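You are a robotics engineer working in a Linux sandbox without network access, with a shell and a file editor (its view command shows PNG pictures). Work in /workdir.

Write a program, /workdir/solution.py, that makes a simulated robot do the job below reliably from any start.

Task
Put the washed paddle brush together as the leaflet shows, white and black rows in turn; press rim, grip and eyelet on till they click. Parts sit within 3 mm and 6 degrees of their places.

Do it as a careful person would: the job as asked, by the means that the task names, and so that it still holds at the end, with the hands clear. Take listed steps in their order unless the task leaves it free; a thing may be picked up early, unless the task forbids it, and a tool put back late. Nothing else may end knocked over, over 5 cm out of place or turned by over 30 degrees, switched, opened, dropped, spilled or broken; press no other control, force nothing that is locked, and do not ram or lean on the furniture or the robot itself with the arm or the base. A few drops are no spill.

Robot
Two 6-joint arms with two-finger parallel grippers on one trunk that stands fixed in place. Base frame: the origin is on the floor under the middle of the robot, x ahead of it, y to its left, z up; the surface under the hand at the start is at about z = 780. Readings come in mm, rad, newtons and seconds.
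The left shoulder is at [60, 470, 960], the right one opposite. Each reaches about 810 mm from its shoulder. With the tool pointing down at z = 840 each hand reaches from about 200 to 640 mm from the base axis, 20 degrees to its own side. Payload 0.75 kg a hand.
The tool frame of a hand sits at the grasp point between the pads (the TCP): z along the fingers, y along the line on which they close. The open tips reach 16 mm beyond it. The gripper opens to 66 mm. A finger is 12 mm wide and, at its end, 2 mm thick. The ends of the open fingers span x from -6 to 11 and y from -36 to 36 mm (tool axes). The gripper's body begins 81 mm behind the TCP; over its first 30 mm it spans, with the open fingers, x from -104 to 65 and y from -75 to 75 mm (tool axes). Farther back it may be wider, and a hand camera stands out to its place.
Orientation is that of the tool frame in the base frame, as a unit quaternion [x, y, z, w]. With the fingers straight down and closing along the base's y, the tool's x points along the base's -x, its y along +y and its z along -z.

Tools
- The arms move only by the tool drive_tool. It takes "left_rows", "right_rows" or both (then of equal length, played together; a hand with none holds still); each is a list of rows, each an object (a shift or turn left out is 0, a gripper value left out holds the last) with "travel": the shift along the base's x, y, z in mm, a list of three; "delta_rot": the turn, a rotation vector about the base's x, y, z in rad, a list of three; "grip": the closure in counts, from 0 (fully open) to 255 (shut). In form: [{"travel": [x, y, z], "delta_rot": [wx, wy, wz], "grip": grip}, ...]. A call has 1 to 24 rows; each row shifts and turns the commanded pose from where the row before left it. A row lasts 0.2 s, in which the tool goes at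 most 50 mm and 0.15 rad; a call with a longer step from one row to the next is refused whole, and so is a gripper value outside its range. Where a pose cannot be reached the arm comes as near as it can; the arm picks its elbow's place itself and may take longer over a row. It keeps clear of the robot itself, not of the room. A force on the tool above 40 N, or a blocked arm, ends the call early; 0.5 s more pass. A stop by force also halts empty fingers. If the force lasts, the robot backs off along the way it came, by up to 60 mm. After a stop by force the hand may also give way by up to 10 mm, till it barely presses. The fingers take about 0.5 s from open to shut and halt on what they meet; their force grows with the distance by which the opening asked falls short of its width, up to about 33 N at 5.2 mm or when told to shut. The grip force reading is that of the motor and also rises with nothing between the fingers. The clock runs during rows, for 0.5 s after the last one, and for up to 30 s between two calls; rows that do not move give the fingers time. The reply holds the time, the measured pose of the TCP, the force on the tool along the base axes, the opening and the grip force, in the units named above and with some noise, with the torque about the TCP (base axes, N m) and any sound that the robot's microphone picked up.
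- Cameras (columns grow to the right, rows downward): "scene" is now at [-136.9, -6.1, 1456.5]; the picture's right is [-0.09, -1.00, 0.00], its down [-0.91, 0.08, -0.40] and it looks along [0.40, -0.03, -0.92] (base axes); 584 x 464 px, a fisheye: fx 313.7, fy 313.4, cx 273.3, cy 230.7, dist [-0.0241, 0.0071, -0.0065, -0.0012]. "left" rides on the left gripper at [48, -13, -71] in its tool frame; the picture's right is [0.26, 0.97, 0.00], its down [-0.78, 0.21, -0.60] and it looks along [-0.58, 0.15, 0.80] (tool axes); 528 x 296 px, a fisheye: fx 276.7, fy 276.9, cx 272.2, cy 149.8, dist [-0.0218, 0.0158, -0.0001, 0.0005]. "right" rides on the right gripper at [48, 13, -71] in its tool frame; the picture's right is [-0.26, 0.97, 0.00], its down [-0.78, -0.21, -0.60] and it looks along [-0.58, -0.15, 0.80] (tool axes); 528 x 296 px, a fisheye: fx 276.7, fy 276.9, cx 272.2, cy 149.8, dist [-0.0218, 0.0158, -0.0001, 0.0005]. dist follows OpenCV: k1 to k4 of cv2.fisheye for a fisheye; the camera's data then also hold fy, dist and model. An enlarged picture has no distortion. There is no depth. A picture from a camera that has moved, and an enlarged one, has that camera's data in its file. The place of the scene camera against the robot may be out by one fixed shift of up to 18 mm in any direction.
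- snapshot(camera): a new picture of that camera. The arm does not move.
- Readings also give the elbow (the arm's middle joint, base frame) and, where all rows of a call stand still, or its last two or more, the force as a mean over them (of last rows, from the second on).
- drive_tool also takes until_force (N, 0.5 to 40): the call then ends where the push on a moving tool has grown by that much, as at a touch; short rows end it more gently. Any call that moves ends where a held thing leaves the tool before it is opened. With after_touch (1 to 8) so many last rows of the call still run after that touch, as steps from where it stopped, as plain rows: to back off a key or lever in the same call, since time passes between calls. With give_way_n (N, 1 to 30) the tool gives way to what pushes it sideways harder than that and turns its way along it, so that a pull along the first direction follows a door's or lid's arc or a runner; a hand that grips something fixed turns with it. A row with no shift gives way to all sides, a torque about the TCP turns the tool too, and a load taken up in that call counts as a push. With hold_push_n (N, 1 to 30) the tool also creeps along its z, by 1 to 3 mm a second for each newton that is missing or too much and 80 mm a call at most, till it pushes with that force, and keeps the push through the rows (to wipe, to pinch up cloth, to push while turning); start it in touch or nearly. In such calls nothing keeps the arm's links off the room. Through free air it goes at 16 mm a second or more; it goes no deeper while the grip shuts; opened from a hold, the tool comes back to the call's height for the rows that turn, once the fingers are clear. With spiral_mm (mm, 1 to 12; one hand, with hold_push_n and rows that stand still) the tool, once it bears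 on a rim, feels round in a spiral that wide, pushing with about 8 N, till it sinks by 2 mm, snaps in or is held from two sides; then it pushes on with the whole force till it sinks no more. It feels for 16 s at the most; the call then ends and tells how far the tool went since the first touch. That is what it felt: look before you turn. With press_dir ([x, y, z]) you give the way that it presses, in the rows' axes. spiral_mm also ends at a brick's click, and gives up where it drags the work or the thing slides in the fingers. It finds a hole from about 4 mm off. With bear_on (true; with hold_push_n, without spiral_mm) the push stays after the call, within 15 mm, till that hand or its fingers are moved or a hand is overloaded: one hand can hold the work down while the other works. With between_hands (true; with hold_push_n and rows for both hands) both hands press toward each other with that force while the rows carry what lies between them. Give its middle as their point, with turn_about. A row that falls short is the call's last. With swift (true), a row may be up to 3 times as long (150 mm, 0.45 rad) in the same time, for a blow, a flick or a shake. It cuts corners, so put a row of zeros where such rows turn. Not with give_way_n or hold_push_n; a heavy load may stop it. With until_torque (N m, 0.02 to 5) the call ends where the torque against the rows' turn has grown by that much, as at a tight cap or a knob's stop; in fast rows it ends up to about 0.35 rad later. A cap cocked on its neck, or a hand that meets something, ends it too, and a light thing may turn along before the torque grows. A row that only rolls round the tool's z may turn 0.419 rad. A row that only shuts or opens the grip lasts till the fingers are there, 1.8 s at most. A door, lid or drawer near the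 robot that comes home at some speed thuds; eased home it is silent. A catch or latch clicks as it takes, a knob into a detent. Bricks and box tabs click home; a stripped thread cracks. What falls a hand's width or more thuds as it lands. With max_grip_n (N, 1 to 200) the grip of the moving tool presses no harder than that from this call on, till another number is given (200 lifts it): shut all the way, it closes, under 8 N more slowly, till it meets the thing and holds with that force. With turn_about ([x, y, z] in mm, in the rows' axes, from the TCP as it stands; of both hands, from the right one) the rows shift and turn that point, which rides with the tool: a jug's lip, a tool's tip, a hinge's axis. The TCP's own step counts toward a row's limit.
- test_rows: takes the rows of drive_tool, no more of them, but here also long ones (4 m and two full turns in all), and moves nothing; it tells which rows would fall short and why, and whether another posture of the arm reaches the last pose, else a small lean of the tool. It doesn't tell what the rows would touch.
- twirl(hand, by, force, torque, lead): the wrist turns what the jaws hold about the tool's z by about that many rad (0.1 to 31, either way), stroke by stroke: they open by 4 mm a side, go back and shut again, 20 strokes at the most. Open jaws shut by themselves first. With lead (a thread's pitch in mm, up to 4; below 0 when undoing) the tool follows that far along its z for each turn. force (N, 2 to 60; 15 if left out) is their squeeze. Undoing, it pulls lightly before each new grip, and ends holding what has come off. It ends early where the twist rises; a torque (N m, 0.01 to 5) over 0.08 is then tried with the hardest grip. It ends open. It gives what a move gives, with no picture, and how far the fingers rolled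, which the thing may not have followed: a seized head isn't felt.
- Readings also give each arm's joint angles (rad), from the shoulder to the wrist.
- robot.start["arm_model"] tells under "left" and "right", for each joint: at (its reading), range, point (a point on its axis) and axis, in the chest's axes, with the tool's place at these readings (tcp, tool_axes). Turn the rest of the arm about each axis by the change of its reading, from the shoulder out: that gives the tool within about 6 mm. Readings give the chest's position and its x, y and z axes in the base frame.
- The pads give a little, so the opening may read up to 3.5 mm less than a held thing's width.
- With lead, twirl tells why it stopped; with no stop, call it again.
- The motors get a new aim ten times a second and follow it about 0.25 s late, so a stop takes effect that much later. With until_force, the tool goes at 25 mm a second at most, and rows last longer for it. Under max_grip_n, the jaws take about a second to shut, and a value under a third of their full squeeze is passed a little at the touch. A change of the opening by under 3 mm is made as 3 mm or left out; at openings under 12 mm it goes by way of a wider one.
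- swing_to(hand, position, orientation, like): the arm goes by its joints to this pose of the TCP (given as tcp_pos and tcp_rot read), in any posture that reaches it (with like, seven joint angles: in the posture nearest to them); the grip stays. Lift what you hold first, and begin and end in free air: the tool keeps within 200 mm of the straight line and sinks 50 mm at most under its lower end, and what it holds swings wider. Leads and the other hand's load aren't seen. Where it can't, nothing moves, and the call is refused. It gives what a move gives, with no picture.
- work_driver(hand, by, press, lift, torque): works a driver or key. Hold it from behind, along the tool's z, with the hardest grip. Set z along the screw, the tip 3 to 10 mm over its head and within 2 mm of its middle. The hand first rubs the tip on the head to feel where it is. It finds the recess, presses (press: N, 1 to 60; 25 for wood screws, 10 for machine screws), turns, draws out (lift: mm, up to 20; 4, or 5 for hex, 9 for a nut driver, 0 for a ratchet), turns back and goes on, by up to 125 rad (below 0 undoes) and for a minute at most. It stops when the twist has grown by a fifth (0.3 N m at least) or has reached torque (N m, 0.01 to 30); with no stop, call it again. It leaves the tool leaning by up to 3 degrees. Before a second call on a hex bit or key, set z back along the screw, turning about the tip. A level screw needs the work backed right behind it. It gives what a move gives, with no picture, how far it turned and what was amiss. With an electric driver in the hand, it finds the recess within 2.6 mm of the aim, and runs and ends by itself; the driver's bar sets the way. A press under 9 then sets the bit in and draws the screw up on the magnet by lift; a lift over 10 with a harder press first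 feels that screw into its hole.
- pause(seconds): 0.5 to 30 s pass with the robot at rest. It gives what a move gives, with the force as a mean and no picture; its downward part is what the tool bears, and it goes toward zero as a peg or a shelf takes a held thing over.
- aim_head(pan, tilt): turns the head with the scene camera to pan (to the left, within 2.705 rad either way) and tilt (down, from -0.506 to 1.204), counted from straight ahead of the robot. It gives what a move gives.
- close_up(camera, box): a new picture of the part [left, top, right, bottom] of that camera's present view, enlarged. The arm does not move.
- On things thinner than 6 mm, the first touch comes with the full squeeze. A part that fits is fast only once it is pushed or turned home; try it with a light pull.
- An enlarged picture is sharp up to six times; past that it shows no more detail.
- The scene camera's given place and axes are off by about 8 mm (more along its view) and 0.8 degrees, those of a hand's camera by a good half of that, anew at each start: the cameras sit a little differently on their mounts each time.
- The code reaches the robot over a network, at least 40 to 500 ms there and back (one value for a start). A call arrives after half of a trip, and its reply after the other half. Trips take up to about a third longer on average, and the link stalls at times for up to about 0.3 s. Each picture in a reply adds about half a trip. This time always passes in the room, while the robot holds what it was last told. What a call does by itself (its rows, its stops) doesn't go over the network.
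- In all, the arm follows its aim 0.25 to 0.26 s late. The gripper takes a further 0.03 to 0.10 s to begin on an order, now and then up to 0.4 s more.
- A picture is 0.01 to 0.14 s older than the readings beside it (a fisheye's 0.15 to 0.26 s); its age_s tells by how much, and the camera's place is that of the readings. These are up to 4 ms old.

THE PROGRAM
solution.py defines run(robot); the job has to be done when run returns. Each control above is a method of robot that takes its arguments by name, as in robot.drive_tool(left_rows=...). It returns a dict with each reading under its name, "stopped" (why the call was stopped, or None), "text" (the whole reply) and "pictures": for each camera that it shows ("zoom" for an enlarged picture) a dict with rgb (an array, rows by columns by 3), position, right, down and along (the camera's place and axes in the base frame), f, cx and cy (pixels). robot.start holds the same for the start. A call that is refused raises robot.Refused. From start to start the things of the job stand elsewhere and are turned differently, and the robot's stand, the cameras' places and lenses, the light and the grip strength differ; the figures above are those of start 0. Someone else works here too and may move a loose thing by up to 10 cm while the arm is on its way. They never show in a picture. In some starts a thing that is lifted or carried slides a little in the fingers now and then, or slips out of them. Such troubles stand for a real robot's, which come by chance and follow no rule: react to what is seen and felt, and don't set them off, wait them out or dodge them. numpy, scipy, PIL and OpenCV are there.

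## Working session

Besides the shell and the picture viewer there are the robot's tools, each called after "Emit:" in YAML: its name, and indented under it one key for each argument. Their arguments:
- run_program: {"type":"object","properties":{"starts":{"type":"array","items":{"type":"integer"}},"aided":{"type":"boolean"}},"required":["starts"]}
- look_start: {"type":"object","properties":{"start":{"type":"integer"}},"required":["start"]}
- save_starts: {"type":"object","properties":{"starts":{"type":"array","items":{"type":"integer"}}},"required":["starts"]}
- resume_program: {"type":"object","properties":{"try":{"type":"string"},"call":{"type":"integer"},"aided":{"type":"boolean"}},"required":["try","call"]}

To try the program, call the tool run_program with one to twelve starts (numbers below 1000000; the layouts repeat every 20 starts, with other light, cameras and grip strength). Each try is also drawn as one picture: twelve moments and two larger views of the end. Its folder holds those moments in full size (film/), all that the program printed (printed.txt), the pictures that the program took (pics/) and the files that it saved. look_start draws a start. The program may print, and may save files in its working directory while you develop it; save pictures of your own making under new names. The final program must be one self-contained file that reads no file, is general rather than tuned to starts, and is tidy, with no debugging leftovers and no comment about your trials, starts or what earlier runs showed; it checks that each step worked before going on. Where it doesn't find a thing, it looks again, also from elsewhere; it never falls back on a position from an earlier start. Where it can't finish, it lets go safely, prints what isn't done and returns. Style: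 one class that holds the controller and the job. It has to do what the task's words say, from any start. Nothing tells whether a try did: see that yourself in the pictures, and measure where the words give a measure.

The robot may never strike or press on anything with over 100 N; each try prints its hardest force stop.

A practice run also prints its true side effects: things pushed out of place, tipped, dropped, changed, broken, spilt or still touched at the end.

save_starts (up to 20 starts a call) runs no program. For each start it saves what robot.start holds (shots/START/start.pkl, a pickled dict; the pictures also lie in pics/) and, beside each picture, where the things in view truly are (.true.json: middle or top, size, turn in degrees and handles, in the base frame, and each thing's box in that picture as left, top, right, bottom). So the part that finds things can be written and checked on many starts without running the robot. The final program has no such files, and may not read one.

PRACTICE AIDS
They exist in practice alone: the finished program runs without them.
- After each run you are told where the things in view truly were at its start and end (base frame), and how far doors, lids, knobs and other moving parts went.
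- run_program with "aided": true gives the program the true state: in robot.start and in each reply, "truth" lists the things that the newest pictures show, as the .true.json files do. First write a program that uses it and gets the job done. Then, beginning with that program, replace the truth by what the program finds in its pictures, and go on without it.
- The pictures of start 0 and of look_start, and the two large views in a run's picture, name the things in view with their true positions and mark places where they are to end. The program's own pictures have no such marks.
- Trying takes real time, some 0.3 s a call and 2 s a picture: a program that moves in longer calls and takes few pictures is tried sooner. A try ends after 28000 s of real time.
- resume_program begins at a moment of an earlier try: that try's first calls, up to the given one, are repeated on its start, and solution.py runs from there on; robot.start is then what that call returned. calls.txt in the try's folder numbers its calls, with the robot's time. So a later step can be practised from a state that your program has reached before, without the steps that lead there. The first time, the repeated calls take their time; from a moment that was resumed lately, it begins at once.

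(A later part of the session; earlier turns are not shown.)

```bash
cd /workdir; cat src/d_arm.py src/f_ctl.py
```

```text
# ---------------------------------------------------------------- arm geometry

JOINTS = [0, 1, 3, 4, 5, 6]
BIAS_SPREAD = np.array([0.012, 0.01, 0.012, 0.03, 0.04, 0.06])
STIFFNESS = np.array([150, 150, 150, 30, 30, 30]) * 1e3

# The joints stick and slip, so each is brought to rest from one side after a short run-up (rad).
APPROACH = np.array([1, 1, 1, -1, -1, 1])
RUN_UP = np.array([6, 8, 9, 15, 18, 14]) * 1e-3
SCATTER = np.array([1.5, 2.5, 3.0, 2.2, 2.5, 3.0]) * 1e-3


def make_arm(start, name):
    """An arm's links, its camera, and what is learnt about it while it works."""
    model, chest = start["arm_model"][name], start["chest position"]
    points = np.array(model["point"])[JOINTS] + chest
    upper, mirror = points[2] - points[1], -np.sign(model["axis"][0][2])
    mount = inv(read_pose(start, name)) @ camera_pose(start["pictures"][name])
    return SimpleNamespace(
        name=name, shoulder=points[1], limits=np.array(model["range"])[JOINTS],
        signs=np.array([mirror, 1, 1, mirror, 1, mirror]),
        upper=norm(upper), crank=np.arccos(upper[2] / norm(upper)) - model["at"][1],
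        fore=norm(points[4] - points[2]), hand=norm(np.add(model["tcp"], chest) - points[4]),
        lens=start["pictures"][name], given_mount=mount, mount=mount,
        aim=None, lead=np.zeros(6), bias=np.zeros(6), bias_cov=np.diag(BIAS_SPREAD ** 2), held=None)


def read_pose(reply, name):
    return compose(reply[name + "_tcp_pos"], Rotation.from_quat(reply[name + "_tcp_rot"]).as_matrix())


def spin(axis, angle):
    cos, sin, i, j = np.cos(angle), np.sin(angle), (axis + 1) % 3, (axis + 2) % 3
    axes = np.eye(3)
    axes[i, i], axes[i, j], axes[j, i], axes[j, j] = cos, -sin, sin, cos
    return axes


def chain(arm, q):
    """The tool's pose, and a point on each joint's axis with that axis."""
    plane = spin(2, -q[0])
    fore = plane @ spin(1, q[1] + q[2] - np.pi / 2)
    bent = fore @ spin(0, -q[3]) @ spin(1, q[4])
    elbow = arm.shoulder + arm.upper * (plane @ spin(1, q[1] + arm.crank))[:, 2]
    wrist = elbow + arm.fore * fore[:, 0]
    pose = compose(wrist + arm.hand * bent[:, 0], bent @ spin(0, -q[5]) @ spin(1, np.pi / 2))
    return (pose, np.array([arm.shoulder, arm.shoulder, elbow, wrist, wrist, wrist]),
            np.array([[0, 0, -1], plane[:, 1], plane[:, 1], -fore[:, 0], bent[:, 1], -bent[:, 0]]))


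def forward(arm, q):
    return chain(arm, q)[0]


def jacobian(arm, q, point):
    """How a point that rides with the tool shifts and turns with each joint."""
    _, origins, axes = chain(arm, q)
    return np.hstack([np.cross(axes, point - origins), axes]).T


def inverse(arm, pose):
    """The elbow-up joint angles for a pose, or None where the arm would be at or near a limit."""
    x, y, z = pose[:3, 3] - arm.hand * pose[:3, 2] - arm.shoulder
    span = np.sqrt(x * x + y * y + z * z)
    if not 170 < span < arm.upper + arm.fore - 6:
        return None
    lean = np.arctan2(np.hypot(x, y), z)
    upper = lean - np.arccos((span ** 2 + arm.upper ** 2 - arm.fore ** 2) / (2 * span * arm.upper))
    fore = lean + np.arccos((span ** 2 + arm.fore ** 2 - arm.upper ** 2) / (2 * span * arm.fore))
    swivel = -np.arctan2(y, x)
    wrist = (spin(2, -swivel) @ spin(1, fore - np.pi / 2)).T @ pose[:3, :3] @ spin(1, -np.pi / 2)
    q = np.array([swivel, upper - arm.crank, fore - upper + arm.crank, -np.arctan2(wrist[1, 0], -wrist[2, 0]),
                  np.arccos(np.clip(wrist[0, 0], -1, 1)), -np.arctan2(wrist[0, 1], wrist[0, 2])])
    free = (q > arm.limits[:, 0] + 0.03).all() and (q < arm.limits[:, 1] - 0.03).all()
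    return q if free and q[4] > 0.2 and abs(q[3]) < 1.5 else None


def pose_error(pose, goal):
    """Shift and turn from pose to goal, in the base's axes."""
    return np.r_[goal[:3, 3] - pose[:3, 3], rotvec(goal[:3, :3] @ pose[:3, :3].T)]


def command(arm, q, heading):
    """What to ask of the joints so that they get to q against their friction, or stay there for heading 0."""
    origins = chain(arm, q)[1]
    load = np.hypot(*(origins[3] - origins[0])[:2]) / 400
    sag = np.array([0, -1.5 - 14.5 * load, -6.5, 0, -1, 0])
    friction = np.array([3.5, 4.5 + 9.2 * load, 7, 4, 5, 3.5])
    return q + (sag + heading * friction) * 1e-3


def straight_path(arm, start, end, stride):
    """Joint angles that take the tool along a straight line, the wrist rolling the way that it can."""
    first, last = forward(arm, start), forward(arm, end)
    roll = start[5] - end[5]
    swing = rotvec(last[:3, :3] @ spin(2, -roll) @ first[:3, :3].T)
    shift = last[:3, 3] - first[:3, 3]
    count = int(np.ceil(max(norm(shift) / stride, norm(swing + roll * first[:3, 2]) / 0.135, 1e-6)))
    steps = np.r_[0.5, np.ones(count - 1), 0.5] if count > 1 else np.ones(1)
    shares = np.cumsum(steps) / steps.sum()
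    path = [inverse(arm, compose(first[:3, 3] + share * shift,
                                 turn(share * swing) @ first[:3, :3] @ spin(2, share * roll))) for share in shares]
    return start + shares[:, None] * (end - start) if any(q is None for q in path) else np.array(path)


def joint_step(slopes, error):
    """The step of those joints that are likeliest to make an error small, given in units of its tolerance."""
    options = []
    for pattern in range(1, 64):
        used = (pattern >> np.arange(6)) & 1
        part = slopes * used
        step = np.linalg.solve(part.T @ part + 200 * np.eye(6), part.T @ error)
        options.append((norm(error - part @ step) ** 2 + 0.5 * norm(part * SCATTER) ** 2, step, used > 0))
    return min(options, key=lambda option: option[0])[1:]


# ---------------------------------------------------------------- the controller and the job

FINE = np.array([0.25, 0.25, 1.6, 0.022, 0.022, 0.008])
MEDIUM = np.array([0.7, 0.7, 0.7, 0.025, 0.025, 0.015])
DOWN = frame(pitch=180)


class Trouble(Exception):
    """A step did not work."""


class BrushAssembler:
    def __init__(self, robot):
        self.robot, self.reply = robot, robot.start
        self.arms = [make_arm(robot.start, name) for name in ("left", "right")]
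        self.things = {}
        self.clicks = 0
        self.table = 780.0

    # ------------------------------------------------------------ readings and moves

    def call(self, control, **arguments):
        self.reply = getattr(self.robot, control)(**arguments)
        self.clicks += "click" in self.reply["text"].lower()

    def joints(self, arm):
        return np.array(self.reply[arm.name + "_joint angles"])[JOINTS] * arm.signs

    def gap(self, arm):
        return self.reply[arm.name + "_finger_gap"]

    def pose(self, arm):
        """Where the fingers are, with the joints' learnt bias."""
        q = self.joints(arm)
        pose = forward(arm, q + arm.bias)
        pose[:3, 3] += self.reply[arm.name + "_tcp_pos"] - forward(arm, q)[:3, 3]
        return pose

    def set_aim(self, arm, aim):
        """Commands these joint angles exactly."""
        pose = forward(arm, aim)
        self.call("swing_to", hand=arm.name, position=pose[:3, 3].tolist(),
                  orientation=Rotation.from_matrix(pose[:3, :3]).as_quat().tolist(),
                  like=np.insert(aim * arm.signs, 2, 0).tolist())
        arm.aim = self.joints(arm) if self.reply["stopped"] else aim

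    def drive(self, arm, aims, grip=None, **options):
        """Plays a series of commanded joint angles. False if the call was stopped."""
        rows, last = [], forward(arm, arm.aim)
        for aim in aims:
            pose = forward(arm, aim)
            step = pose_error(last, pose)
            count = int(max(norm(step[:3]) / 49, norm(step[3:]) / 0.148)) + 1
            row = {"travel": (step[:3] / count).tolist(), "delta_rot": (step[3:] / count).tolist()}
            rows += [row if grip is None else {**row, "grip": grip}] * count
            last = pose
        for first in range(0, len(rows), 24):
            self.call("drive_tool", **{arm.name + "_rows": rows[first:first + 24]}, **options)
            if self.reply["stopped"]:
                arm.aim = self.joints(arm)
                return False
        arm.aim = aims[-1]
        return True

    def path_aims(self, arm, goals, stride):
        """The commands for straight moves, and the joint angles at their end."""
        q, aims = self.joints(arm), []
        for goal in goals:
            for point in straight_path(arm, q, goal, stride):
                heading = np.clip((point - q) / 0.001, -1, 1)
                if not aims:
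                    aims.append(command(arm, q, 0.8 * heading))
                aims.append(command(arm, point, heading))
                q = point
        return aims

    def solve(self, arm, pose):
        q = inverse(arm, pose)
        if q is None:
            raise Trouble("a pose is out of reach")
        return q - arm.bias

    def travel(self, arm, *poses, stride=42, grip=None):
        """Straight moves through free air."""
        if not self.drive(arm, self.path_aims(arm, [self.solve(arm, pose) for pose in poses], stride), grip):
            raise Trouble("a move was stopped: " + self.reply["stopped"])

    def come_to_rest(self, arm, goal, used):
        """Backs the used joints off and runs them up to the goal, while the others stay."""
        still = command(arm, self.joints(arm), 0)
        self.set_aim(arm, np.where(used, command(arm, goal - APPROACH * RUN_UP, -APPROACH), still))
        self.set_aim(arm, np.where(used, command(arm, goal, APPROACH) + arm.lead, still))
        arm.lead = np.clip(arm.lead + 0.25 * used * (goal - self.joints(arm)), -0.008, 0.008)

    def arrive(self, arm, pose):
        """Comes down onto a pose with all joints."""
        goal = self.solve(arm, pose)
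        if not self.drive(arm, self.path_aims(arm, [goal - APPROACH * RUN_UP], 10)):
            raise Trouble("a move was stopped: " + self.reply["stopped"])
        self.set_aim(arm, command(arm, goal, APPROACH) + arm.lead)

    def settle(self, arm, goal, point, tolerance, hover=0.0, tries=12):
        """Brings a point of the tool onto its place in the goal, or so far above that the shoulder alone drops it there."""
        for attempt in range(tries + 1):
            q, pose = self.joints(arm), self.pose(arm) @ frame(*point)
            slopes, error = jacobian(arm, q + arm.bias, pose[:3, 3]), pose_error(pose, goal @ frame(*point))
            if hover:
                slant = slopes[:, 1] / slopes[2, 1] * (np.arange(6) != 2)
                slopes, error = slopes - np.outer(slant, slopes[2]), error - slant * error[2]
                error[2] += hover
            error, slopes = error / tolerance, slopes / tolerance[:, None]
            if norm(error) < 1.3 + 0.08 * attempt or attempt == tries:
                return attempt
            step, used = joint_step(slopes, error)
            self.come_to_rest(arm, q + step, used)

    def sink(self, arm, entry, depth, point):
        """Drops the tool by the shoulder alone till the point is at the entry's height, then straight on by depth."""
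        q, place = self.joints(arm), apply(self.pose(arm), point)
        slopes = jacobian(arm, q + arm.bias, place)
        shoulder = np.eye(6)[1]
        first = shoulder * (entry - place[2]) / slopes[2, 1]
        rest = np.linalg.solve(slopes, [0, 0, -depth, 0, 0, 0])
        heading = np.clip(rest / 0.003, -1, 1)
        aims = [command(arm, q + first * share, shoulder) + shoulder * arm.lead for share in (0.3, 0.65, 1, 1)]
        aims += [command(arm, q + first + rest * share, heading) for share in (0.33, 0.67, 1)]
        return self.drive(arm, aims)

    def press(self, arm, force, point):
        """Pushes straight down at a point of the tool, with the joints wound up in proportion."""
        q = self.joints(arm)
        slopes = jacobian(arm, q + arm.bias, apply(self.pose(arm), point))
        wind = -force * slopes[2] / STIFFNESS
        return self.drive(arm, [command(arm, q + wind * share, np.clip(wind / 0.01, -1, 1))
                                for share in (0.2, 0.4, 0.6, 0.8, 1, 1)])

    def relax(self, arm):
        self.drive(arm, [command(arm, self.joints(arm), 0)] * 2)

    def set_gap(self, arm, gap):
        self.drive(arm, [arm.aim], grip=grip_counts(gap))

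    # ------------------------------------------------------------ seeing with the hands

    def close_up(self, camera, lens, points):
        """An enlarged picture round points given in the camera's axes."""
        limit = np.array(lens["rgb"].shape[1::-1])
        where = fisheye_pixels(lens, points)
        where = where[((where > -15) & (where < limit + 15)).all(1)]
        if not len(where):
            raise Trouble("nothing to look at is in view")
        low, high = np.maximum(where.min(0) - 10, 0), np.minimum(where.max(0) + 10, limit)
        reply = self.robot.close_up(camera=camera, box=[int(value) for value in (*low, *high)])
        return make_view(reply["pictures"]["zoom"])

    def calibrate(self, arm):
        """Finds where the camera truly sits from its picture of the open fingers."""
        fingers, prior = finger_shape(self.gap(arm)), inv(arm.given_mount)
        view = self.close_up(arm.name, arm.lens, apply(prior, fingers.edges[:, :3] * [1.5, 1.2, 1.3]))
        spread = np.array([5, 5, 5, 0.008, 0.008, 0.008])
        fit = max((fit_edges(view, fingers, prior, prior, spread, [], 5.0) for _ in range(3)),
                  key=lambda fit: fit.match)
        arm.mount = inv(fit.pose)
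        return fit.match > 0.7

    def shoot(self, arm, points):
        """A close-up of points in the base frame, placed by the hand's corrected pose."""
        camera = self.pose(arm) @ arm.mount
        view = self.close_up(arm.name, arm.lens, apply(inv(camera), points))
        view.pose = camera
        return view

    def find(self, arm, view, thing, spread, screens=()):
        """Fits a thing in a hand's picture near where it is thought to be."""
        into = inv(view.pose)
        solids = [moved(inv(arm.mount), finger_shape(self.gap(arm)).solids, 0.6)]
        solids += [moved(into @ other.pose, other.shape.solids, 0.5) for other in screens]
        fit = locate(view, thing.shape, into @ thing.pose, np.array(spread), np.vstack(solids))
        fit.pose = view.pose @ fit.pose
        return fit

    def learn_bias(self, arm, seen, known, spread):
        """Kalman step on the joints' bias from a thing seen where something is known of its pose."""
        slopes = jacobian(arm, self.joints(arm) + arm.bias, seen[:3, 3])
        cov = arm.bias_cov + np.diag((0.25 * BIAS_SPREAD) ** 2)
        gain = cov @ slopes.T @ inv(slopes @ cov @ slopes.T + np.diag(np.square(spread)))
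        before = self.pose(arm)
        arm.bias = arm.bias + gain @ pose_error(seen, known)
        arm.bias_cov = cov - gain @ slopes @ cov
        return self.pose(arm) @ inv(before) @ seen


def grip_counts(gap):
    return int(np.clip(round(255 - gap * 3.86), 0, 255))
```

```bash
cd /workdir; cat dev/debug.py dev/exp1.py dev/exp3.py dev/show.py dev/lib.py list.py
```

```text
import pickle as _pk, sys as _sys, traceback as _tb
np.set_printoptions(suppress=True,linewidth=170,precision=2)
def _bright(rgb):return np.clip(255*(rgb/np.percentile(rgb,99.5))**.8,0,255).astype('u1')
class Dbg(BrushAssembler):
    def __init__(s,robot):
        s.log=open('log.txt','w');s.moves=[];s.nview=0;s.nfit=0;s.fits=[];s.ncall=0
        super().__init__(robot)
    def say(s,*a):
        print('%.0f'%s.reply['time_s'],*(['~'] if getattr(s,'mute',0) else []),*a,file=s.log,flush=True)
    def call(s,c,**k):
        super().call(c,**k);s.ncall+=1;r=s.reply
        s.moves.append((c,_sys._getframe(2).f_code.co_name,[(None if a.aim is None else a.aim.copy(),a.lead.copy(),a.bias.copy()) for a in s.arms],{x:y for x,y in r.items() if x not in('pictures','arm_model','text','truth')}))
        extra=[l for l in r['text'].split('\n') if not l.startswith(('time_s','left','right','chest','head pan'))]
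        if extra or r['stopped']:s.say('   !',c,r['stopped'],extra)
    def close_up(s,*a):
        v=super().close_up(*a);s.nview+=1;s.ncall+=1;v.n=s.nview;return v
    def settle(s,arm,goal,point,tol,hover=0.,**k):
        n=super().settle(arm,goal,point,tol,hover,**k);P=s.pose(arm)@frame(*point);e=pose_error(P,goal@frame(*point))
        if hover:J=jacobian(arm,s.joints(arm),P[:3,3])[:,1];z=e[2];e=e-J/J[2]*z;e[2]=z
        s.say('   settle',n,np.r_[e[:3],np.degrees(e[3:])],'lead',(arm.lead*1e3).round());return n
    def find(s,arm,view,thing,spread,screens=(),**k):
        global locate
        L=locate;got=[]
        def spy(*a,**kw):
            f=L(*a,**kw);got.append((a,f.pose.copy()));return f
        locate=spy
        try:fit=super().find(arm,view,thing,spread,screens,**k)
        finally:locate=L
        (v,sh,prior,sp,scr),T=got[-1];s.nfit+=1;o=offset(prior,T)
        s.say(' fit',s.nfit,arm.name[0],thing.name,'m %.2f sh %.2f'%(fit.match,fit.share),'sp %.1f'%sp[0],np.r_[o[:3],np.degrees(o[3:])])
        s.fits.append(dict(n=s.nfit,view=view.n,name=thing.name,f=v.f,centre=v.centre,cam=v.pose,shape=sh,prior=prior,spread=sp,screens=scr,pose=T,match=fit.match))
        cv2.imwrite('view%03d.jpg'%view.n,view.rgb[...,::-1],[1,96])
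        return fit
    def dump(s):
        _pk.dump((s.moves,s.fits),open('dump.pkl','wb'))

def truth_things(b):
    out={}
    for t in b.robot.start['truth']+b.seen_truth:
        T=frame(t['centre'][0],t['centre'][1],t['foot_top_z'][0],t['yaw']) if 'foot_top_z' in t else None
        for key,name,shape,loc in(('brush body','body',body_shape,frame(60.5)),('cushion','cushion',cushion_shape,frame()),('brush rim','rim',rim_shape,frame()),('handle grip','grip',grip_shape,frame()),('eyelet','eyelet',eyelet_shape,frame()),('drying rack','rack',rack_shape,frame())):
            if key in t['name']:out[name]=SimpleNamespace(name=name,shape=shape(),pose=T@loc)
    return out
WIDE=[10,10,7,.04,.04,.07];NEAR=[2,2,2,.015,.015,.015];TIGHT=[.6,.6,.6,.006,.006,.006];TIP=(0,0,16)
def up(T,z):return frame(z=z)@T
def level(T,z=None):return frame(T[0,3],T[1,3],T[2,3] if z is None else z,yaw_of(T))
def grasp(yaw,x,z,lean):return frame(yaw=yaw)@frame(-x,0,z+4*abs(np.sin(np.radians(lean))))@DOWN@frame(pitch=lean)@frame(z=-16)
def fmt(o):return np.r_[o[:3],np.degrees(o[3:])]
class Exp(Dbg):
    def cost(s,arm,T):
        q=inverse(arm,T)
        return 99 if q is None or inverse(arm,up(T,40)) is None else -q[2]+5*max(0,abs(q[5])-2.8)
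    def best(s,arm,T,x,z,lean=0,yaws=(0,180)):
        return min([grasp(f,x,z,lean) for f in yaws],key=lambda g:s.cost(arm,T@g)+.01*abs(inverse(arm,T@g)[5]) if s.cost(arm,T@g)<99 else 99)
    def sight(s,arm,thing,spread,screens=(),flat=None,near=None,v=None):
        P=apply(thing.pose,thing.shape.edges[:,:3])
        if near is not None:P=P[norm((P-s.pose(arm)[:3,3])[:,:2],axis=1)<near]
        m=spread[0];v=v or s.shoot(arm,np.vstack([P+d for d in([m,m,0],[-m,m,0],[m,-m,0],[-m,-m,0])]))
        f=s.find(arm,v,thing,spread,screens);T=f.pose
        if f.match<.3:raise Trouble('lost '+thing.name)
        if flat is not None:
            T=s.learn_bias(arm,T,level(thing.pose,flat),[12,12,2,.005,.005,.03]);s.say('   bias',np.degrees(arm.bias))
        thing.pose=T;return v
    def held(s,arm,thing,spread,v=None):
        H=s.pose(arm);thing.pose=H@thing.inhand
        if v is None:v=s.shoot(arm,apply(thing.pose,thing.shape.edges[:,:3]))
        f=s.find(arm,v,thing,spread);thing.pose=f.pose;thing.inhand=inv(H)@f.pose
        s.say('   inhand',fmt(offset(thing.nominal,thing.inhand)),'gap',s.gap(arm))
    def lifted(s,arm,T,z):
        T=up(T,max(0,z-T[2,3]))
        while inverse(arm,T) is None and T[2,3]<1100:T=frame(*(unit((arm.shoulder-T[:3,3])*[1,1,0])*8+[0,0,.5]))@T
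        return T
    def goto(s,arm,T,grip=None):
        H=s.pose(arm);s.travel(arm,*([s.lifted(arm,H,865)] if H[2,3]<855 else []),s.lifted(arm,up(T,8),865),T,grip=grip)
    def pick(s,arm,thing,G,*a,**k):
        try:return s.pick1(arm,thing,G() ,*a,**k)
        except Trouble as e:
            s.say('TROUBLE',e);s.park(arm);s.seen_truth=s.robot.snapshot(camera='scene')['truth']
            for n,t in truth_things(s).items():s.things[n].pose=t.pose
            return s.pick1(arm,thing,G(),*a,**k)
    def pick1(s,arm,thing,G,gap,flat,ref=None,loc=np.eye(4),screens=(),near=None):
        thing.G=G
        ref=ref or thing;s.say('PICK',thing.name)
        s.goto(arm,s.lifted(arm,up(ref.pose@loc@G,50),0),grip_counts(max(gap,50)));s.sight(arm,ref,WIDE,screens,flat)
        s.travel(arm,up(ref.pose@loc@G,thing.shape.size[3]+6),grip=grip_counts(gap),stride=15);s.sight(arm,ref,NEAR,screens)
        T=ref.pose@loc@G
        s.arrive(arm,up(T,.5));s.settle(arm,T,TIP,MEDIUM)
        v=s.sight(arm,ref,TIGHT,screens,near=near)
        if ref is not thing:thing.pose=ref.pose@loc;s.sight(arm,thing,[1,1,.5,.02,.02,.02],[ref]);s.say('   in slot',fmt(offset(ref.pose@loc,thing.pose)))
        H=s.pose(arm);s.drive(arm,[command(arm,s.joints(arm),0)],grip=255);s.say('closed',s.gap(arm),s.reply[arm.name+'_grasp_force'],pose_error(H,s.pose(arm))[:3])
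        if s.gap(arm)<.3:raise RuntimeError('empty')
        if thing.name=='cushion':thing.shape=squashed(thing.shape,(s.gap(arm)+.4)/50.6)
        thing.nominal=inv(G);thing.inhand=inv(H)@thing.pose
        H=s.pose(arm);s.travel(arm,up(H,10),stride=4);s.say('lift10',pose_error(H,s.pose(arm))[:3]);s.travel(arm,up(H,40),stride=15)
        s.held(arm,thing,[1.5,1.5,1,.03,.03,.02])
    def insert(s,arm,thing,ref,loc,depth,flat,screens=(),near=None,cycles=0):
        def goal(h):return up(ref.pose@loc,depth+h)@inv(thing.inhand)
        def look(sp,flat=None,both=True):
            thing.pose=s.pose(arm)@thing.inhand;v=s.sight(arm,ref,sp,[thing,*screens],flat,near if flat is None else None)
            if both:s.held(arm,thing,TIGHT,v)
        def at(tag):s.say(tag,fmt(offset(ref.pose@loc,s.pose(arm)@thing.inhand)),s.reply[arm.name+'_ft_force'])
        s.say('INSERT',thing.name)
        V=goal(35)
        if thing.name in('cushion','rim'):V=max([V@frame(y=y) for y in(70,-70)],key=lambda T:-s.cost(arm,T))
        s.goto(arm,s.lifted(arm,V,0));look(WIDE,flat,False)
        pt=thing.inhand[:3,3]
        s.travel(arm,goal(20),stride=12);look(NEAR,None,False)
        s.arrive(arm,goal(5));look(NEAR)
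        for k in range(cycles+4):
            d=RANDOM.uniform(-1.3,1.3,2) if k<cycles else np.zeros(2)
            aimed=lambda:up(ref.pose@loc@frame(*d),depth-.5)@inv(thing.inhand)
            s.settle(arm,aimed(),pt,FINE*[2,2,1,1,1,1.5],3.5);s.mute=True;look(NEAR if k else TIGHT);s.mute=False
            s.settle(arm,aimed(),pt,FINE,3.5);before=ref.pose;h=offset(ref.pose@loc,s.pose(arm)@thing.inhand)
            s.sink(arm,(ref.pose@loc)[2,3]+depth-1.5,depth+2,pt);o=offset(ref.pose@loc,s.pose(arm)@thing.inhand);F=s.reply[arm.name+'_ft_force'][2]
            s.mute=True;look(NEAR);s.mute=False;e=offset(ref.pose@loc,s.pose(arm)@thing.inhand)
            s.say('CYCLE d',d,'hover %.1f'%(h[2]-depth),'sunk',o[:3],'F',F,'seen',fmt(e),'ref moved',offset(before,ref.pose)[:3])
            if o[2]>depth*.55 and k<cycles:
                q=s.joints(arm);w=np.eye(6);before=ref.pose
                s.drive(arm,[command(arm,q+w[1]*.006+r*(w[3]*np.cos(a)+w[4]*np.sin(a)),w[1]) for r in(.012,.018) for a in np.arange(0,6.2,np.pi/3)]+[command(arm,q+w[1]*.006,w[1])])
                o=offset(ref.pose@loc,s.pose(arm)@thing.inhand);s.mute=True;look(NEAR);s.mute=False;s.say('  WIGGLE',o[:3],'ref moved',offset(before,ref.pose)[:3])
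            if k>=cycles and o[2]<depth*.55:break
            s.travel(arm,up(s.pose(arm),depth+6-o[2]),stride=4);s.arrive(arm,goal(4))
    def put(s,arm,thing,T,gap):
        s.say('PUT',thing.name);goal=T@inv(thing.inhand);s.goto(arm,up(goal,25));s.arrive(arm,up(goal,3));s.sink(arm,T[2,3]+1,4,thing.inhand[:3,3])
        thing.pose=s.pose(arm)@thing.inhand;s.say('put',fmt(offset(T,thing.pose)),s.reply[arm.name+'_ft_force']);s.release(arm,gap);s.sight(arm,thing,[4,4,4,.03,.03,.03])
    def release(s,arm,gap):
        H=s.pose(arm);s.drive(arm,[command(arm,s.joints(arm),0)]);s.set_gap(arm,gap);s.say('open',s.gap(arm),pose_error(H,s.pose(arm))[:3]);H=s.pose(arm);s.travel(arm,up(H,14),stride=4);s.say('lift14',pose_error(H,s.pose(arm))[:3]);s.travel(arm,up(H,40),stride=15)
    def park(s,arm):
        T=frame(280,np.sign(arm.shoulder[1])*450,1000)@DOWN
        if arm.aim is None:s.set_aim(arm,inverse(arm,T))
        else:s.goto(arm,T)
    def orbit(s,arm,things,centre,tag,n=8,h=(35,55)):
        for k in range(n):
            for lean in((25,0,-15)[k%3],0,25,-25):
                T=centre@grasp(360/n*k+10,12,h[k%2],lean)
                if s.cost(arm,T)<99 and abs(inverse(arm,T)[5])<2.9:break
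            else:continue
            s.travel(arm,T);s.say('ORBIT',tag,k,lean);v=None
            for t in things:v=s.sight(arm,t,[4,4,4,.03,.03,.03],[o for o in things if o is not t],v=v)
    def begin(b):
        L,R=b.arms;b.park(L);b.park(R);b.seen_truth=b.robot.snapshot(camera='scene')['truth'];b.things=truth_things(b)
        for a in b.arms:b.say('cal',b.calibrate(a),a.mount[:3,3])
        return b.things
def run(robot):
    b=Exp(robot);L,R=b.arms
    try:
        T=b.begin();body,cu,rack=T['body'],T['cushion'],T['rack']
        b.pick(R,cu,lambda:b.best(R,cu.pose,15,4.5,0),66,780);G=cu.G
        loc=min([frame(z=4,yaw=f) for f in(0,180)],key=lambda l:-(l@G)[0,0])
        b.insert(R,cu,body,loc,3,780);b.release(R,66);cu.shape=cushion_shape();cu.pose=body.pose@frame(z=4);b.sight(R,cu,NEAR);b.sight(R,body,NEAR,[cu]);b.say('seat',fmt(offset(body.pose,cu.pose)))
        b.park(R)
        b.pick(L,body,lambda:frame(-72)@b.best(L,body.pose@frame(-72),0,2,10),50,780,screens=[cu])
        b.put(L,body,frame(390,105,780,-150),50);cu.pose=body.pose@frame(z=4);b.say('CALLS',b.ncall)
        b.orbit(L,[body,cu],body.pose,'cush',9)
        rows=[SimpleNamespace(name='row%d'%k,shape=row_shape(k<4),loc=frame(x,0,RACK_FLOOR,90)) for k,x in enumerate(RACK_SLOTS)]
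        done=[]
        for k,sl,ends in((0,0,0),(1,2,1),(4,1,1),(5,3,0)):
            r=rows[k]
            b.pick(L,r,lambda:b.best(L,rack.pose@r.loc,0 if ends else -6,12,15,(90,-90) if ends else(0,180)),46 if ends else 14,780,rack,r.loc);G=r.G
            loc=min([frame(SLOTS[sl],0,SLOT_FLOOR,f) for f in(90,-90)],key=lambda l:b.cost(L,cu.pose@l@G))
            b.insert(L,r,cu,loc,6.5,784,done,cycles=7 if k<4 else 2);b.release(L,46 if ends else 10);done.append(r);b.sight(L,cu,NEAR,done);r.pose=cu.pose@loc;b.sight(L,r,NEAR,[cu])
    except Exception: b.say(_tb.format_exc());print(_tb.format_exc()[-300:])
    b.dump()
import sys
from lib import *
def getfit(run,fits,n):
    d=[f for f in fits if f['n']==n][0];rgb=cv2.imread('/workdir/runs/%s/view%03d.jpg'%(run,d['view']))[...,::-1]
    v=make_view(dict(rgb=rgb,f=d['f'],cx=d['centre'][0],cy=d['centre'][1],position=d['cam'][:3,3],right=d['cam'][:3,0],down=d['cam'][:3,1],along=d['cam'][:3,2]));return v,d
if __name__=='__main__':
    run,cols,sc=sys.argv[1],int(sys.argv[2]),float(sys.argv[3]);moves,fits=pickle.load(open(f'/workdir/runs/{run}/dump.pkl','rb'));ims=[]
    for n in sys.argv[4:]:
        v,d=getfit(run,fits,int(n.rstrip('cp')));ims.append(draw(v,d['shape'],d['prior'] if 'p' in n else d['pose'],d['screens'],sc,'%s %s %.2f'%(n,d['name'],d['match']),'c' in n))
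    save(ims,cols)
import pickle,sys,glob,time
for f in sorted(glob.glob('/workdir/src/[a-d]_*.py')): exec(compile(open(f).read(),f,'exec'))
from scipy.optimize import least_squares
np.set_printoptions(suppress=True,linewidth=160,precision=2)
def load(run,name):
    z,r=pickle.load(open(f'/workdir/runs/{run}/{name}.pkl','rb'));v=make_view(z);v.r=r;v.name=name;v.run=run
    if 'left_tcp_pos' in r:
        v.hand=min(('left','right'),key=lambda h:norm(np.array(r[h+'_tcp_pos'])-z['position']))
        v.tool=compose(r[v.hand+'_tcp_pos'],Rotation.from_quat(r[v.hand+'_tcp_rot']).as_matrix());v.gap=r[v.hand+'_finger_gap']
    return v
_cal={}
def fingers(v):
    key=(v.run,v.hand)
    if key not in _cal:
        try:u=load(v.run,f'fin_{v.hand}0')
        except FileNotFoundError:u=None
        if u is None:_cal[key]=(inv(v.pose)@v.tool,5)
        else:
            T=inv(u.pose)@u.tool
            f=fit_edges(u,finger_shape(u.gap),T,T,np.array([5,5,5,.01,.01,.01]),np.zeros((0,6,4)),5)
            print('cal',key,inv(f.pose)[:3,3],round(f.match,2));_cal[key]=(f.pose,1)
    T,g=_cal[key];return moved(T,finger_shape(v.gap).solids,g)
def bright(rgb):return np.clip(255*(rgb/np.percentile(rgb,99.5))**.8,0,255).astype('u1')
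def draw(v,shape,T,screens,s=1,txt='',crop=False):
    p=edge_profiles(v,shape,T,screens,14,.5);im=bright(v.rgb);o=np.zeros(2)
    if crop and p is not None:
        lo,hi=p.where.min(0),p.where.max(0);w=int(min(528,(hi-lo).max()+30));o=np.clip(((lo+hi-w)/2).astype(int),0,528-w)
        im=im[o[1]:o[1]+w,o[0]:o[0]+w];s=s*528/w
    im=cv2.resize(im,None,fx=s,fy=s,interpolation=cv2.INTER_CUBIC if s>1 else cv2.INTER_AREA)
    if p is not None:
        sh,w=nearest_edges(p,.5,1.)
        for u,a,b in zip(p.where-o,sh,w):
            x,y=np.round((u+.5)*s-1).astype(int)
            if 0<=x<im.shape[1] and 0<=y<im.shape[0]:im[y:y+2,x:x+2]=(0,255,0) if abs(a)<1.2 and b>.3 else (0,128,255)
    cv2.putText(im,txt,(3,14),0,.5,(255,255,0),1)
    return im
def save(ims,cols,name='v/a.png'):
    h=max(i.shape[0] for i in ims);w=max(i.shape[1] for i in ims)
    W=np.zeros((h*((len(ims)+cols-1)//cols),w*cols,3),'u1')
    for k,i in enumerate(ims):W[h*(k//cols):h*(k//cols)+i.shape[0],w*(k%cols):w*(k%cols)+i.shape[1]]=i
    cv2.imwrite('/workdir/'+name,W[...,::-1])
def bundle(views,model,par,free,widths):
    par=dict(par)
    for wd in widths:
        sh=model(par);obs=[]
        for v in views:
            p=edge_profiles(v,sh,v.T,v.scr,int(6*wd)+4,.5);s,w=nearest_edges(p,.5,wd);obs.append((p,s,w*p.trust))
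        D=[]
        for k in free:
            q=dict(par);q[k]+=1e-3;D.append((model(q).edges-sh.edges)[:,:3]/1e-3)
        D=np.array(D);n=len(free);J=[];r=[];W=[]
        for k,(p,s,w) in enumerate(obs):
            j=np.zeros((len(s),n+6*len(views)));j[:,:n]=(D[:,p.index]*p.jacobian[:,:3]).sum(2).T;j[:,n+6*k:][:,:6]=p.jacobian
            J.append(j);r.append(s);W.append(w)
        J=np.vstack(J);r=np.concatenate(r);W=np.concatenate(W);x=np.zeros(J.shape[1])
        L=np.diag(np.r_[np.full(n,1.),np.tile([.01,.01,.01,100,100,100],len(views))])
        for it in range(8):
            w=W/(1+((r-J@x)/(.6*wd))**2)**2;x=np.linalg.solve((J.T*w)@J+L,(J.T*w)@r)
        for k,d in zip(free,x):par[k]+=d
        for k,v in enumerate(views):v.T=nudge(v.T,x[n+6*k:][:6])
    print('res',np.median(np.abs(r-J@x)).round(2),{k:round(float(par[k]),2) for k in free})
    return par
def truth(run):
    t=pickle.load(open(f'/workdir/runs/{run}/truth.pkl','rb'));return t
def rectify(v,Tco,z,x0,x1,y0,y1,s):
    X,Y=np.meshgrid(np.arange(x0,x1,1/s),np.arange(y1,y0,-1/s))
    im=sample(bright(v.rgb),pixels(v,apply(Tco,np.stack([X,Y,X*0+z],-1))))
    for x in range(int(np.ceil(x0/5))*5,int(x1),5):
        u=int(round((x-x0)*s));cv2.line(im,(u,0),(u,12 if x%10 else 24),(255,255,0),1)
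        if x%10==0:cv2.putText(im,str(x),(u+2,24),0,0.4,(255,255,0),1)
    for y in range(int(np.ceil(y0/5))*5,int(y1),5):
        u=int(round((y1-y)*s));cv2.line(im,(0,u),(12 if y%10 else 24,u),(255,255,0),1)
        if y%10==0:cv2.putText(im,str(y),(12,u-2),0,0.4,(255,255,0),1)
    return im
import json
def true_pose(start,name):
    for c in['scene','left','right']:
        for x in json.load(open(f'/workdir/shots/{start}/pics/000_{c}.true.json'))['things']:
            if name in x['name']:return frame(x['centre'][0],x['centre'][1],x['foot_top_z'][0],x['yaw'])
def gather(names,thing,local,shape,spread=np.array([12,12,7,.04,.04,.07]),doubt=2):
    V=[]
    for run,ns in names.items():
        for n in ns.split():
            v=load(run,n);v.scr=fingers(v);T0=inv(v.pose)@true_pose(int(run.split('start')[1]),thing)@local;t=time.time()
            T=fit_colour(v,shape,T0,spread,v.scr);f=fit_edges(v,shape,T,T0,spread,v.scr,doubt);v.T=f.pose;v.T0=T0;v.Tc=T;v.match=f.match
            o=offset(T0,v.T);print(run[-2:],n,o[:3].round(1),np.degrees(o[3:]).round(1),'colour off',offset(v.T,T)[:3].round(1),round(f.match,2),round(f.share,2),round(time.time()-t,2));V.append(v)
    return V
import json,pickle
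for s in range(20):
    things={}
    for c in ['scene','left','right']:
        t=json.load(open(f'shots/{s}/pics/000_{c}.true.json'))
        for x in t['things']:
            things[(x['name'],str(x.get('centre',x.get('top'))))]=x
    st=pickle.load(open(f'shots/{s}/start.pkl','rb'))
    print('---',s, st['left_tcp_pos'],st['right_tcp_pos'],st['head pan, tilt'])
    rows=[]
    for x in things.values():
        if 'row' in x['name']:
            rows.append((x['centre'][1],x['name'][0]))
            r=x
        elif 'size' in x: print('  ',x['name'][-10:],[int(a) for a in x['centre']],int(x['yaw']),x['tilt'] or '', x['foot_top_z'] if x['tilt'] else '',end=';')
        else: print('  ',{k:v for k,v in x.items() if k!='box'},end=';')
    print('   rows',''.join(b for a,b in sorted(rows)))
```

```bash
cd /workdir; python3 list.py; ls shots/3 shots/3/pics runs/015_start3 | head -60; cat shots/3/pics/000_scene.true.json | head -80
```

```text
--- 0 [288.7, 205.1, 1105.4] [348.0, -57.9, 1034.7] [-0.087, 1.159]
   brush body [510, 55, 785] -90  ;   ed cushion [588, -61, 791] -88 7 [780.0, 802.0];   brush rim [466, -176, 793] -80  ;   andle grip [437, 101, 786] 101  ;   ing eyelet [526, -216, 796] -89  ;   arts board [478, -174, 787] -80  ;   rying rack [418, 293, 788] -104  ;   sh leaflet [770, -9, 913] -83  ;   rows bbbpppp
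--- 1 [340.9, 89.5, 1019.8] [354.1, -220.2, 1055.8] [-0.082, 0.674]
   brush body [552, -144, 785] -89  ;   ed cushion [445, -242, 785] 2  ;   brush rim [518, -380, 793] -93  ;   andle grip [611, -127, 786] -39  ;   ing eyelet [447, -111, 788] -29  ;   rying rack [438, 85, 788] -92  ;   arts board [530, -381, 787] -93  ;   rows bbbpppp
--- 2 [285.4, 44.6, 1072.4] [310.6, -167.2, 1065.6] [0.024, 1.201]
   brush body [461, -112, 785] -98  ;   ed cushion [404, -150, 790] -4 6 [780.0, 800.0];   brush rim [418, -335, 793] -90  ;   andle grip [298, -155, 786] -179  ;   ing eyelet [535, -154, 788] 139  ;   rying rack [343, 144, 788] -76  ;   arts board [430, -335, 787] -90  ;   sh leaflet [696, -145, 913] -92  ;   rows bbbpppp
--- 3 [396.7, 362.0, 1018.5] [285.3, -40.5, 1064.0] [0.414, 0.934]
   brush body [405, 46, 785] -103  ;   ed cushion [307, -20, 785] 73  ;   brush rim [368, -185, 793] -90  ;   andle grip [228, -252, 786] -34  ;   ing eyelet [283, -113, 796] -145  ;   rying rack [333, 296, 788] -91  ;   hairbrush [574, 340, 796] 1  ;   {'name': 'hair clump', 'centre': [646.0, 342.0, 814.0], 'corners': [[682.0, 317.0, 806.0], [681.0, 370.0, 811.0], [611.0, 368.0, 806.0], [612.0, 315.0, 807.0]], 'top_z': 824.0};   hairbrush [563, 486, 796] 9  ;   rows bbbpppp
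--- 4 [277.8, 79.3, 1070.6] [328.6, -127.2, 988.0] [-0.356, 0.956]
   brush body [524, -64, 785] -78  ;   ed cushion [564, -363, 792] 44 11 [777.0, 808.0];   brush rim [468, -285, 793] -90  ;   andle grip [391, -147, 786] 128  ;   ing eyelet [562, -219, 796] -6  ;   arts board [480, -285, 787] -90  ;   rying rack [404, 172, 788] -83  ;   rows bbbpppp
--- 5 [280.0, 67.1, 1044.2] [299.6, -186.5, 1091.1] [-0.428, 0.511]
   brush body [467, -118, 785] -101  ;   ed cushion [421, -192, 792] 152 7 [780.0, 804.0];   brush rim [413, -345, 793] -87  ;   andle grip [384, -43, 786] 48  ;   ing eyelet [272, -405, 788] 124  ;   rying rack [391, 144, 788] -85  ;   arts board [425, -344, 787] -87  ;   rows bbbpppp
--- 6 [408.9, 339.3, 1026.1] [349.8, -49.4, 1020.2] [0.339, 1.201]
   brush body [510, 55, 785] -90  ;   ed cushion [425, 104, 785] 103  ;   brush rim [468, -188, 793] -91  ;   andle grip [581, -73, 786] 18  ;   ing eyelet [583, 91, 788] -122  ;   rying rack [386, 296, 788] -84  ;   arts board [480, -188, 787] -91  ;   hairbrush [674, 340, 796] 1  ;   hairbrush [663, 486, 796] 9  ;   rows bbbpppp
--- 7 [285.3, 44.0, 1059.6] [411.2, -299.6, 1032.0] [-0.325, 0.96]
   brush body [438, -124, 785] -105  ;   ed cushion [472, -170, 789] -101 11 [780.0, 799.0];   brush rim [369, -348, 793] -94  ;   andle grip [272, -197, 786] 153  ;   ing eyelet [410, -246, 788] 11 73 [774.0, 802.0];   arts board [381, -349, 787] -94  ;   rying rack [306, 138, 788] -91  ;   sh leaflet [642, -110, 913] -84  ;   hairbrush [574, 190, 796] 1  ;   rows bbbpppp
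--- 8 [276.0, 85.1, 1059.1] [324.4, -138.9, 1043.8] [-0.028, 1.023]
   brush body [439, -63, 785] -89  ;   ed cushion [366, -112, 789] -48 4 [780.0, 797.0];   brush rim [418, -285, 793] -90  ;   andle grip [546, -49, 786] 177  ;   ing eyelet [578, -91, 788] -17  ;   rying rack [356, 189, 788] -102  ;   arts board [430, -285, 787] -90  ;   sh leaflet [706, -66, 913] -88  ;   rows bbbpppp
--- 9 [319.9, 150.8, 1041.5] [281.5, -63.2, 1055.2] [-0.086, 0.579]
   brush body [408, 7, 785] -90  ;   ed cushion [436, -115, 793] -91 1 [787.0, 798.0];   brush rim [366, -233, 793] -90  ;   andle grip [314, 77, 786] -30  ;   ing eyelet [336, 12, 788] 125  ;   rying rack [283, 244, 788] -75  ;   arts board [378, -233, 787] -90  ;   sh leaflet [655, -41, 913] -82  ;   hairbrush [574, 290, 796] 1  ;   rows bbbpppp
--- 10 [301.7, 183.8, 1102.8] [327.3, -131.6, 1056.2] [-0.37, 0.754]
   brush body [503, 37, 785] -86  ;   ed cushion [561, -76, 790] -28 6 [780.0, 800.0];   brush rim [468, -235, 793] -90  ;   andle grip [378, -280, 794] -86  ;   ing eyelet [579, -414, 765] -24 73 [753.0, 777.0];   arts board [480, -235, 787] -90  ;   rying rack [409, 235, 788] -93  ;   rows bbbpppp
--- 11 [270.8, 102.3, 1059.5] [313.4, -162.1, 1038.1] [-0.084, 0.724]
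   brush body [467, -75, 785] -88  ;   ed cushion [520, 18, 785] -107  ;   brush rim [417, -331, 793] -91  ;   andle grip [534, -122, 786] -72  ;   rying rack [338, 129, 788] -101  ;   arts board [429, -331, 787] -91  ;   sh leaflet [690, -120, 913] -95  ;   rows bbbpppp
--- 12 [262.9, 120.6, 1092.9] [313.8, -162.2, 1096.9] [-0.422, 0.972]
   brush body [548, -60, 785] -106  ;   ed cushion [454, -128, 789] 131 4 [780.0, 798.0];   brush rim [518, -285, 793] -90  ;   andle grip [752, -362, 786] 160  ;   ing eyelet [379, -365, 788] 178  ;   rying rack [483, 195, 788] -101  ;   arts board [530, -285, 787] -90  ;   rows bbbpppp
--- 13 [319.9, 149.8, 1018.6] [330.3, -123.4, 988.0] [0.035, 0.457]
   brush body [599, 19, 785] -91  ;   ed cushion [456, 33, 785] -59  ;   brush rim [515, -234, 793] -90  ;   andle grip [396, -330, 786] -178  ;   ing eyelet [611, -293, 796] 11  ;   rying rack [459, 238, 788] -90  ;   arts board [527, -234, 787] -90  ;   rows bbbpppp
--- 14 [345.3, 69.7, 986.8] [386.2, -270.2, 1074.3] [-0.469, 1.103]
   brush body [453, -102, 785] -89  ;   ed cushion [449, -236, 793] -162 1 [787.0, 798.0];   brush rim [417, -342, 793] -89  ;   andle grip [516, -318, 794] -156  ;   ing eyelet [299, -131, 788] 34  ;   rying rack [357, 130, 788] -95  ;   arts board [429, -342, 787] -89  ;   hairbrush [624, 190, 796] 1  ;   {'name': 'hair clump', 'centre': [696.0, 192.0, 814.0], 'corners': [[732.0, 167.0, 806.0], [731.0, 220.0, 811.0], [661.0, 218.0, 806.0], [662.0, 165.0, 807.0]], 'top_z': 824.0};   rows bbbpppp
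--- 15 [345.3, 69.6, 987.4] [344.8, -235.4, 1082.0] [0.098, 1.016]
   brush body [387, -105, 785] -77  ;   ed cushion [455, -287, 793] 34  ;   brush rim [362, -345, 793] -87  ;   andle grip [504, -421, 786] 3  ;   ing eyelet [239, -172, 788] -134  ;   rying rack [300, 137, 788] -76  ;   arts board [374, -344, 787] -87  ;   hairbrush [574, 190, 796] 1  ;   sh leaflet [646, -172, 913] -91  ;   rows bbbpppp
--- 16 [369.9, 299.5, 1071.5] [341.7, -84.9, 987.2] [0.363, 1.009]
   brush body [412, 28, 785] -65  ;   ed cushion [486, 10, 789] -49 6 [780.0, 798.0];   brush rim [368, -185, 793] -90  ;   andle grip [252, -64, 786] -158  ;   ing eyelet [232, -130, 788] -25  ;   arts board [380, -185, 787] -90  ;   rying rack [301, 294, 788] -92  ;   sh leaflet [665, -28, 913] -94  ;   hairbrush [574, 340, 796] 1  ;   rows bbbpppp
--- 17 [332.6, 118.6, 1042.9] [334.9, -109.9, 1012.3] [0.25, 0.782]
   brush body [458, -37, 785] -91  ;   ed cushion [504, -65, 790] -119 7 [780.0, 800.0];   brush rim [415, -273, 793] -93  ;   andle grip [300, -238, 792] 164 11 [780.0, 804.0];   ing eyelet [475, -301, 796] 119  ;   rying rack [351, 179, 788] -102  ;   arts board [427, -274, 787] -93  ;   sh leaflet [693, -132, 913] -96  ;   hairbrush [624, 240, 796] 1  ;   rows bbbpppp
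--- 18 [340.9, 89.7, 1017.6] [306.9, -175.2, 1089.0] [-0.367, 0.84]
   brush body [527, -63, 785] -100  ;   ed cushion [546, -171, 791] 114 7 [780.0, 802.0];   brush rim [468, -335, 793] -90  ;   andle grip [321, -37, 786] -129  ;   ing eyelet [563, -348, 796] 140  ;   rying rack [398, 134, 788] -95  ;   arts board [480, -335, 787] -90  ;   hairbrush [674, 190, 796] 1  ;   rows bbbpppp
--- 19 [337.1, 103.6, 1033.6] [329.1, -126.1, 988.1] [0.283, 0.581]
   brush body [590, -27, 785] -108  ;   ed cushion [602, -291, 793] -86  ;   brush rim [512, -297, 793] -86  ;   andle grip [558, -128, 793] -9  ;   ing eyelet [502, -36, 788] -86  ;   rying rack [427, 182, 788] -87  ;   arts board [524, -296, 787] -86  ;   rows bbbpppp
runs/015_start3:
calls.txt
dump.pkl
film
film.png
log.txt
pics
printed.txt
solution.py
view003.jpg
view004.jpg
view005.jpg
view006.jpg
view007.jpg
view008.jpg
view009.jpg
view010.jpg
view011.jpg
view012.jpg
view013.jpg
view014.jpg
view015.jpg
view016.jpg
view017.jpg
view018.jpg
view019.jpg
view020.jpg
view021.jpg
view022.jpg
view023.jpg
view024.jpg
view025.jpg
view026.jpg
view027.jpg
view028.jpg
view029.jpg
view030.jpg
view031.jpg
view032.jpg
view033.jpg
view034.jpg
view035.jpg
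view036.jpg
view037.jpg
view038.jpg
view039.jpg
view040.jpg
view041.jpg
view042.jpg
view043.jpg
view044.jpg
view045.jpg
view046.jpg
view047.jpg
view048.jpg
view049.jpg
view050.jpg
view051.jpg
view052.jpg
view053.jpg
{"time_s": 0.0, "things": [{"name": "paddle brush body", "centre": [405.0, 46.0, 785.0], "size": [226.0, 58.0, 11.0], "yaw": -103.0, "tilt": 0, "foot_top_z": [780.0, 791.0], "box": [307, 208, 381, 259]}, {"name": "pin row", "centre": [335.0, 377.0, 803.0], "size": [5.0, 45.0, 23.0], "yaw": -91.0, "tilt": 0, "foot_top_z": [791.0, 814.0]}, {"name": "bristle row", "centre": [332.0, 269.0, 802.0], "size": [5.0, 45.0, 21.0], "yaw": -91.0, "tilt": 0, "foot_top_z": [791.0, 812.0]}, {"name": "pin row", "centre": [334.0, 350.0, 803.0], "size": [5.0, 45.0, 23.0], "yaw": -91.0, "tilt": 0, "foot_top_z": [791.0, 814.0]}, {"name": "bristle row", "centre": [331.0, 242.0, 802.0], "size": [5.0, 45.0, 21.0], "yaw": -91.0, "tilt": 0, "foot_top_z": [791.0, 812.0]}, {"name": "pin row", "centre": [333.0, 323.0, 803.0], "size": [5.0, 45.0, 23.0], "yaw": -91.0, "tilt": 0, "foot_top_z": [791.0, 814.0]}, {"name": "bristle row", "centre": [331.0, 215.0, 802.0], "size": [5.0, 45.0, 21.0], "yaw": -91.0, "tilt": 0, "foot_top_z": [791.0, 812.0]}, {"name": "pin row", "centre": [333.0, 296.0, 803.0], "size": [5.0, 45.0, 23.0], "yaw": -91.0, "tilt": 0, "foot_top_z": [791.0, 814.0]}, {"name": "slotted cushion", "centre": [307.0, -20.0, 785.0], "size": [96.0, 51.0, 10.0], "yaw": 73.0, "tilt": 0, "foot_top_z": [780.0, 790.0], "box": [336, 250, 377, 284]}, {"name": "brush rim", "centre": [368.0, -185.0, 793.0], "size": [104.0, 58.0, 10.0], "yaw": -90.0, "tilt": 0, "foot_top_z": [788.0, 798.0], "box": [399, 251, 437, 283]}, {"name": "handle grip", "centre": [228.0, -252.0, 786.0], "size": [66.0, 15.0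, 12.0], "yaw": -34.0, "tilt": 0, "foot_top_z": [780.0, 792.0], "box": [423, 311, 443, 329]}, {"name": "hanging eyelet", "centre": [283.0, -113.0, 796.0], "size": [18.0, 18.0, 16.0], "yaw": -145.0, "tilt": 0, "foot_top_z": [788.0, 803.0], "box": [386, 279, 393, 287]}, {"name": "drying rack", "centre": [333.0, 296.0, 788.0], "size": [205.0, 75.0, 16.0], "yaw": -91.0, "tilt": 0, "foot_top_z": [780.0, 796.0], "box": [210, 200, 287, 245]}, {"name": "hairbrush", "centre": [574.0, 340.0, 796.0], "size": [224.0, 56.0, 33.0], "yaw": 1.0, "tilt": 0, "foot_top_z": [780.0, 813.0], "box": [251, 140, 286, 185]}, {"name": "hair clump", "centre": [646.0, 342.0, 814.0], "corners": [[682.0, 317.0, 806.0], [681.0, 370.0, 811.0], [611.0, 368.0, 806.0], [612.0, 315.0, 807.0]], "top_z": 824.0, "box": [264, 136, 287, 157]}, {"name": "hairbrush", "centre": [563.0, 486.0, 796.0], "size": [224.0, 56.0, 33.0], "yaw": 9.0, "tilt": 0, "foot_top_z": [780.0, 813.0], "box": [213, 130, 240, 176]}]}
```

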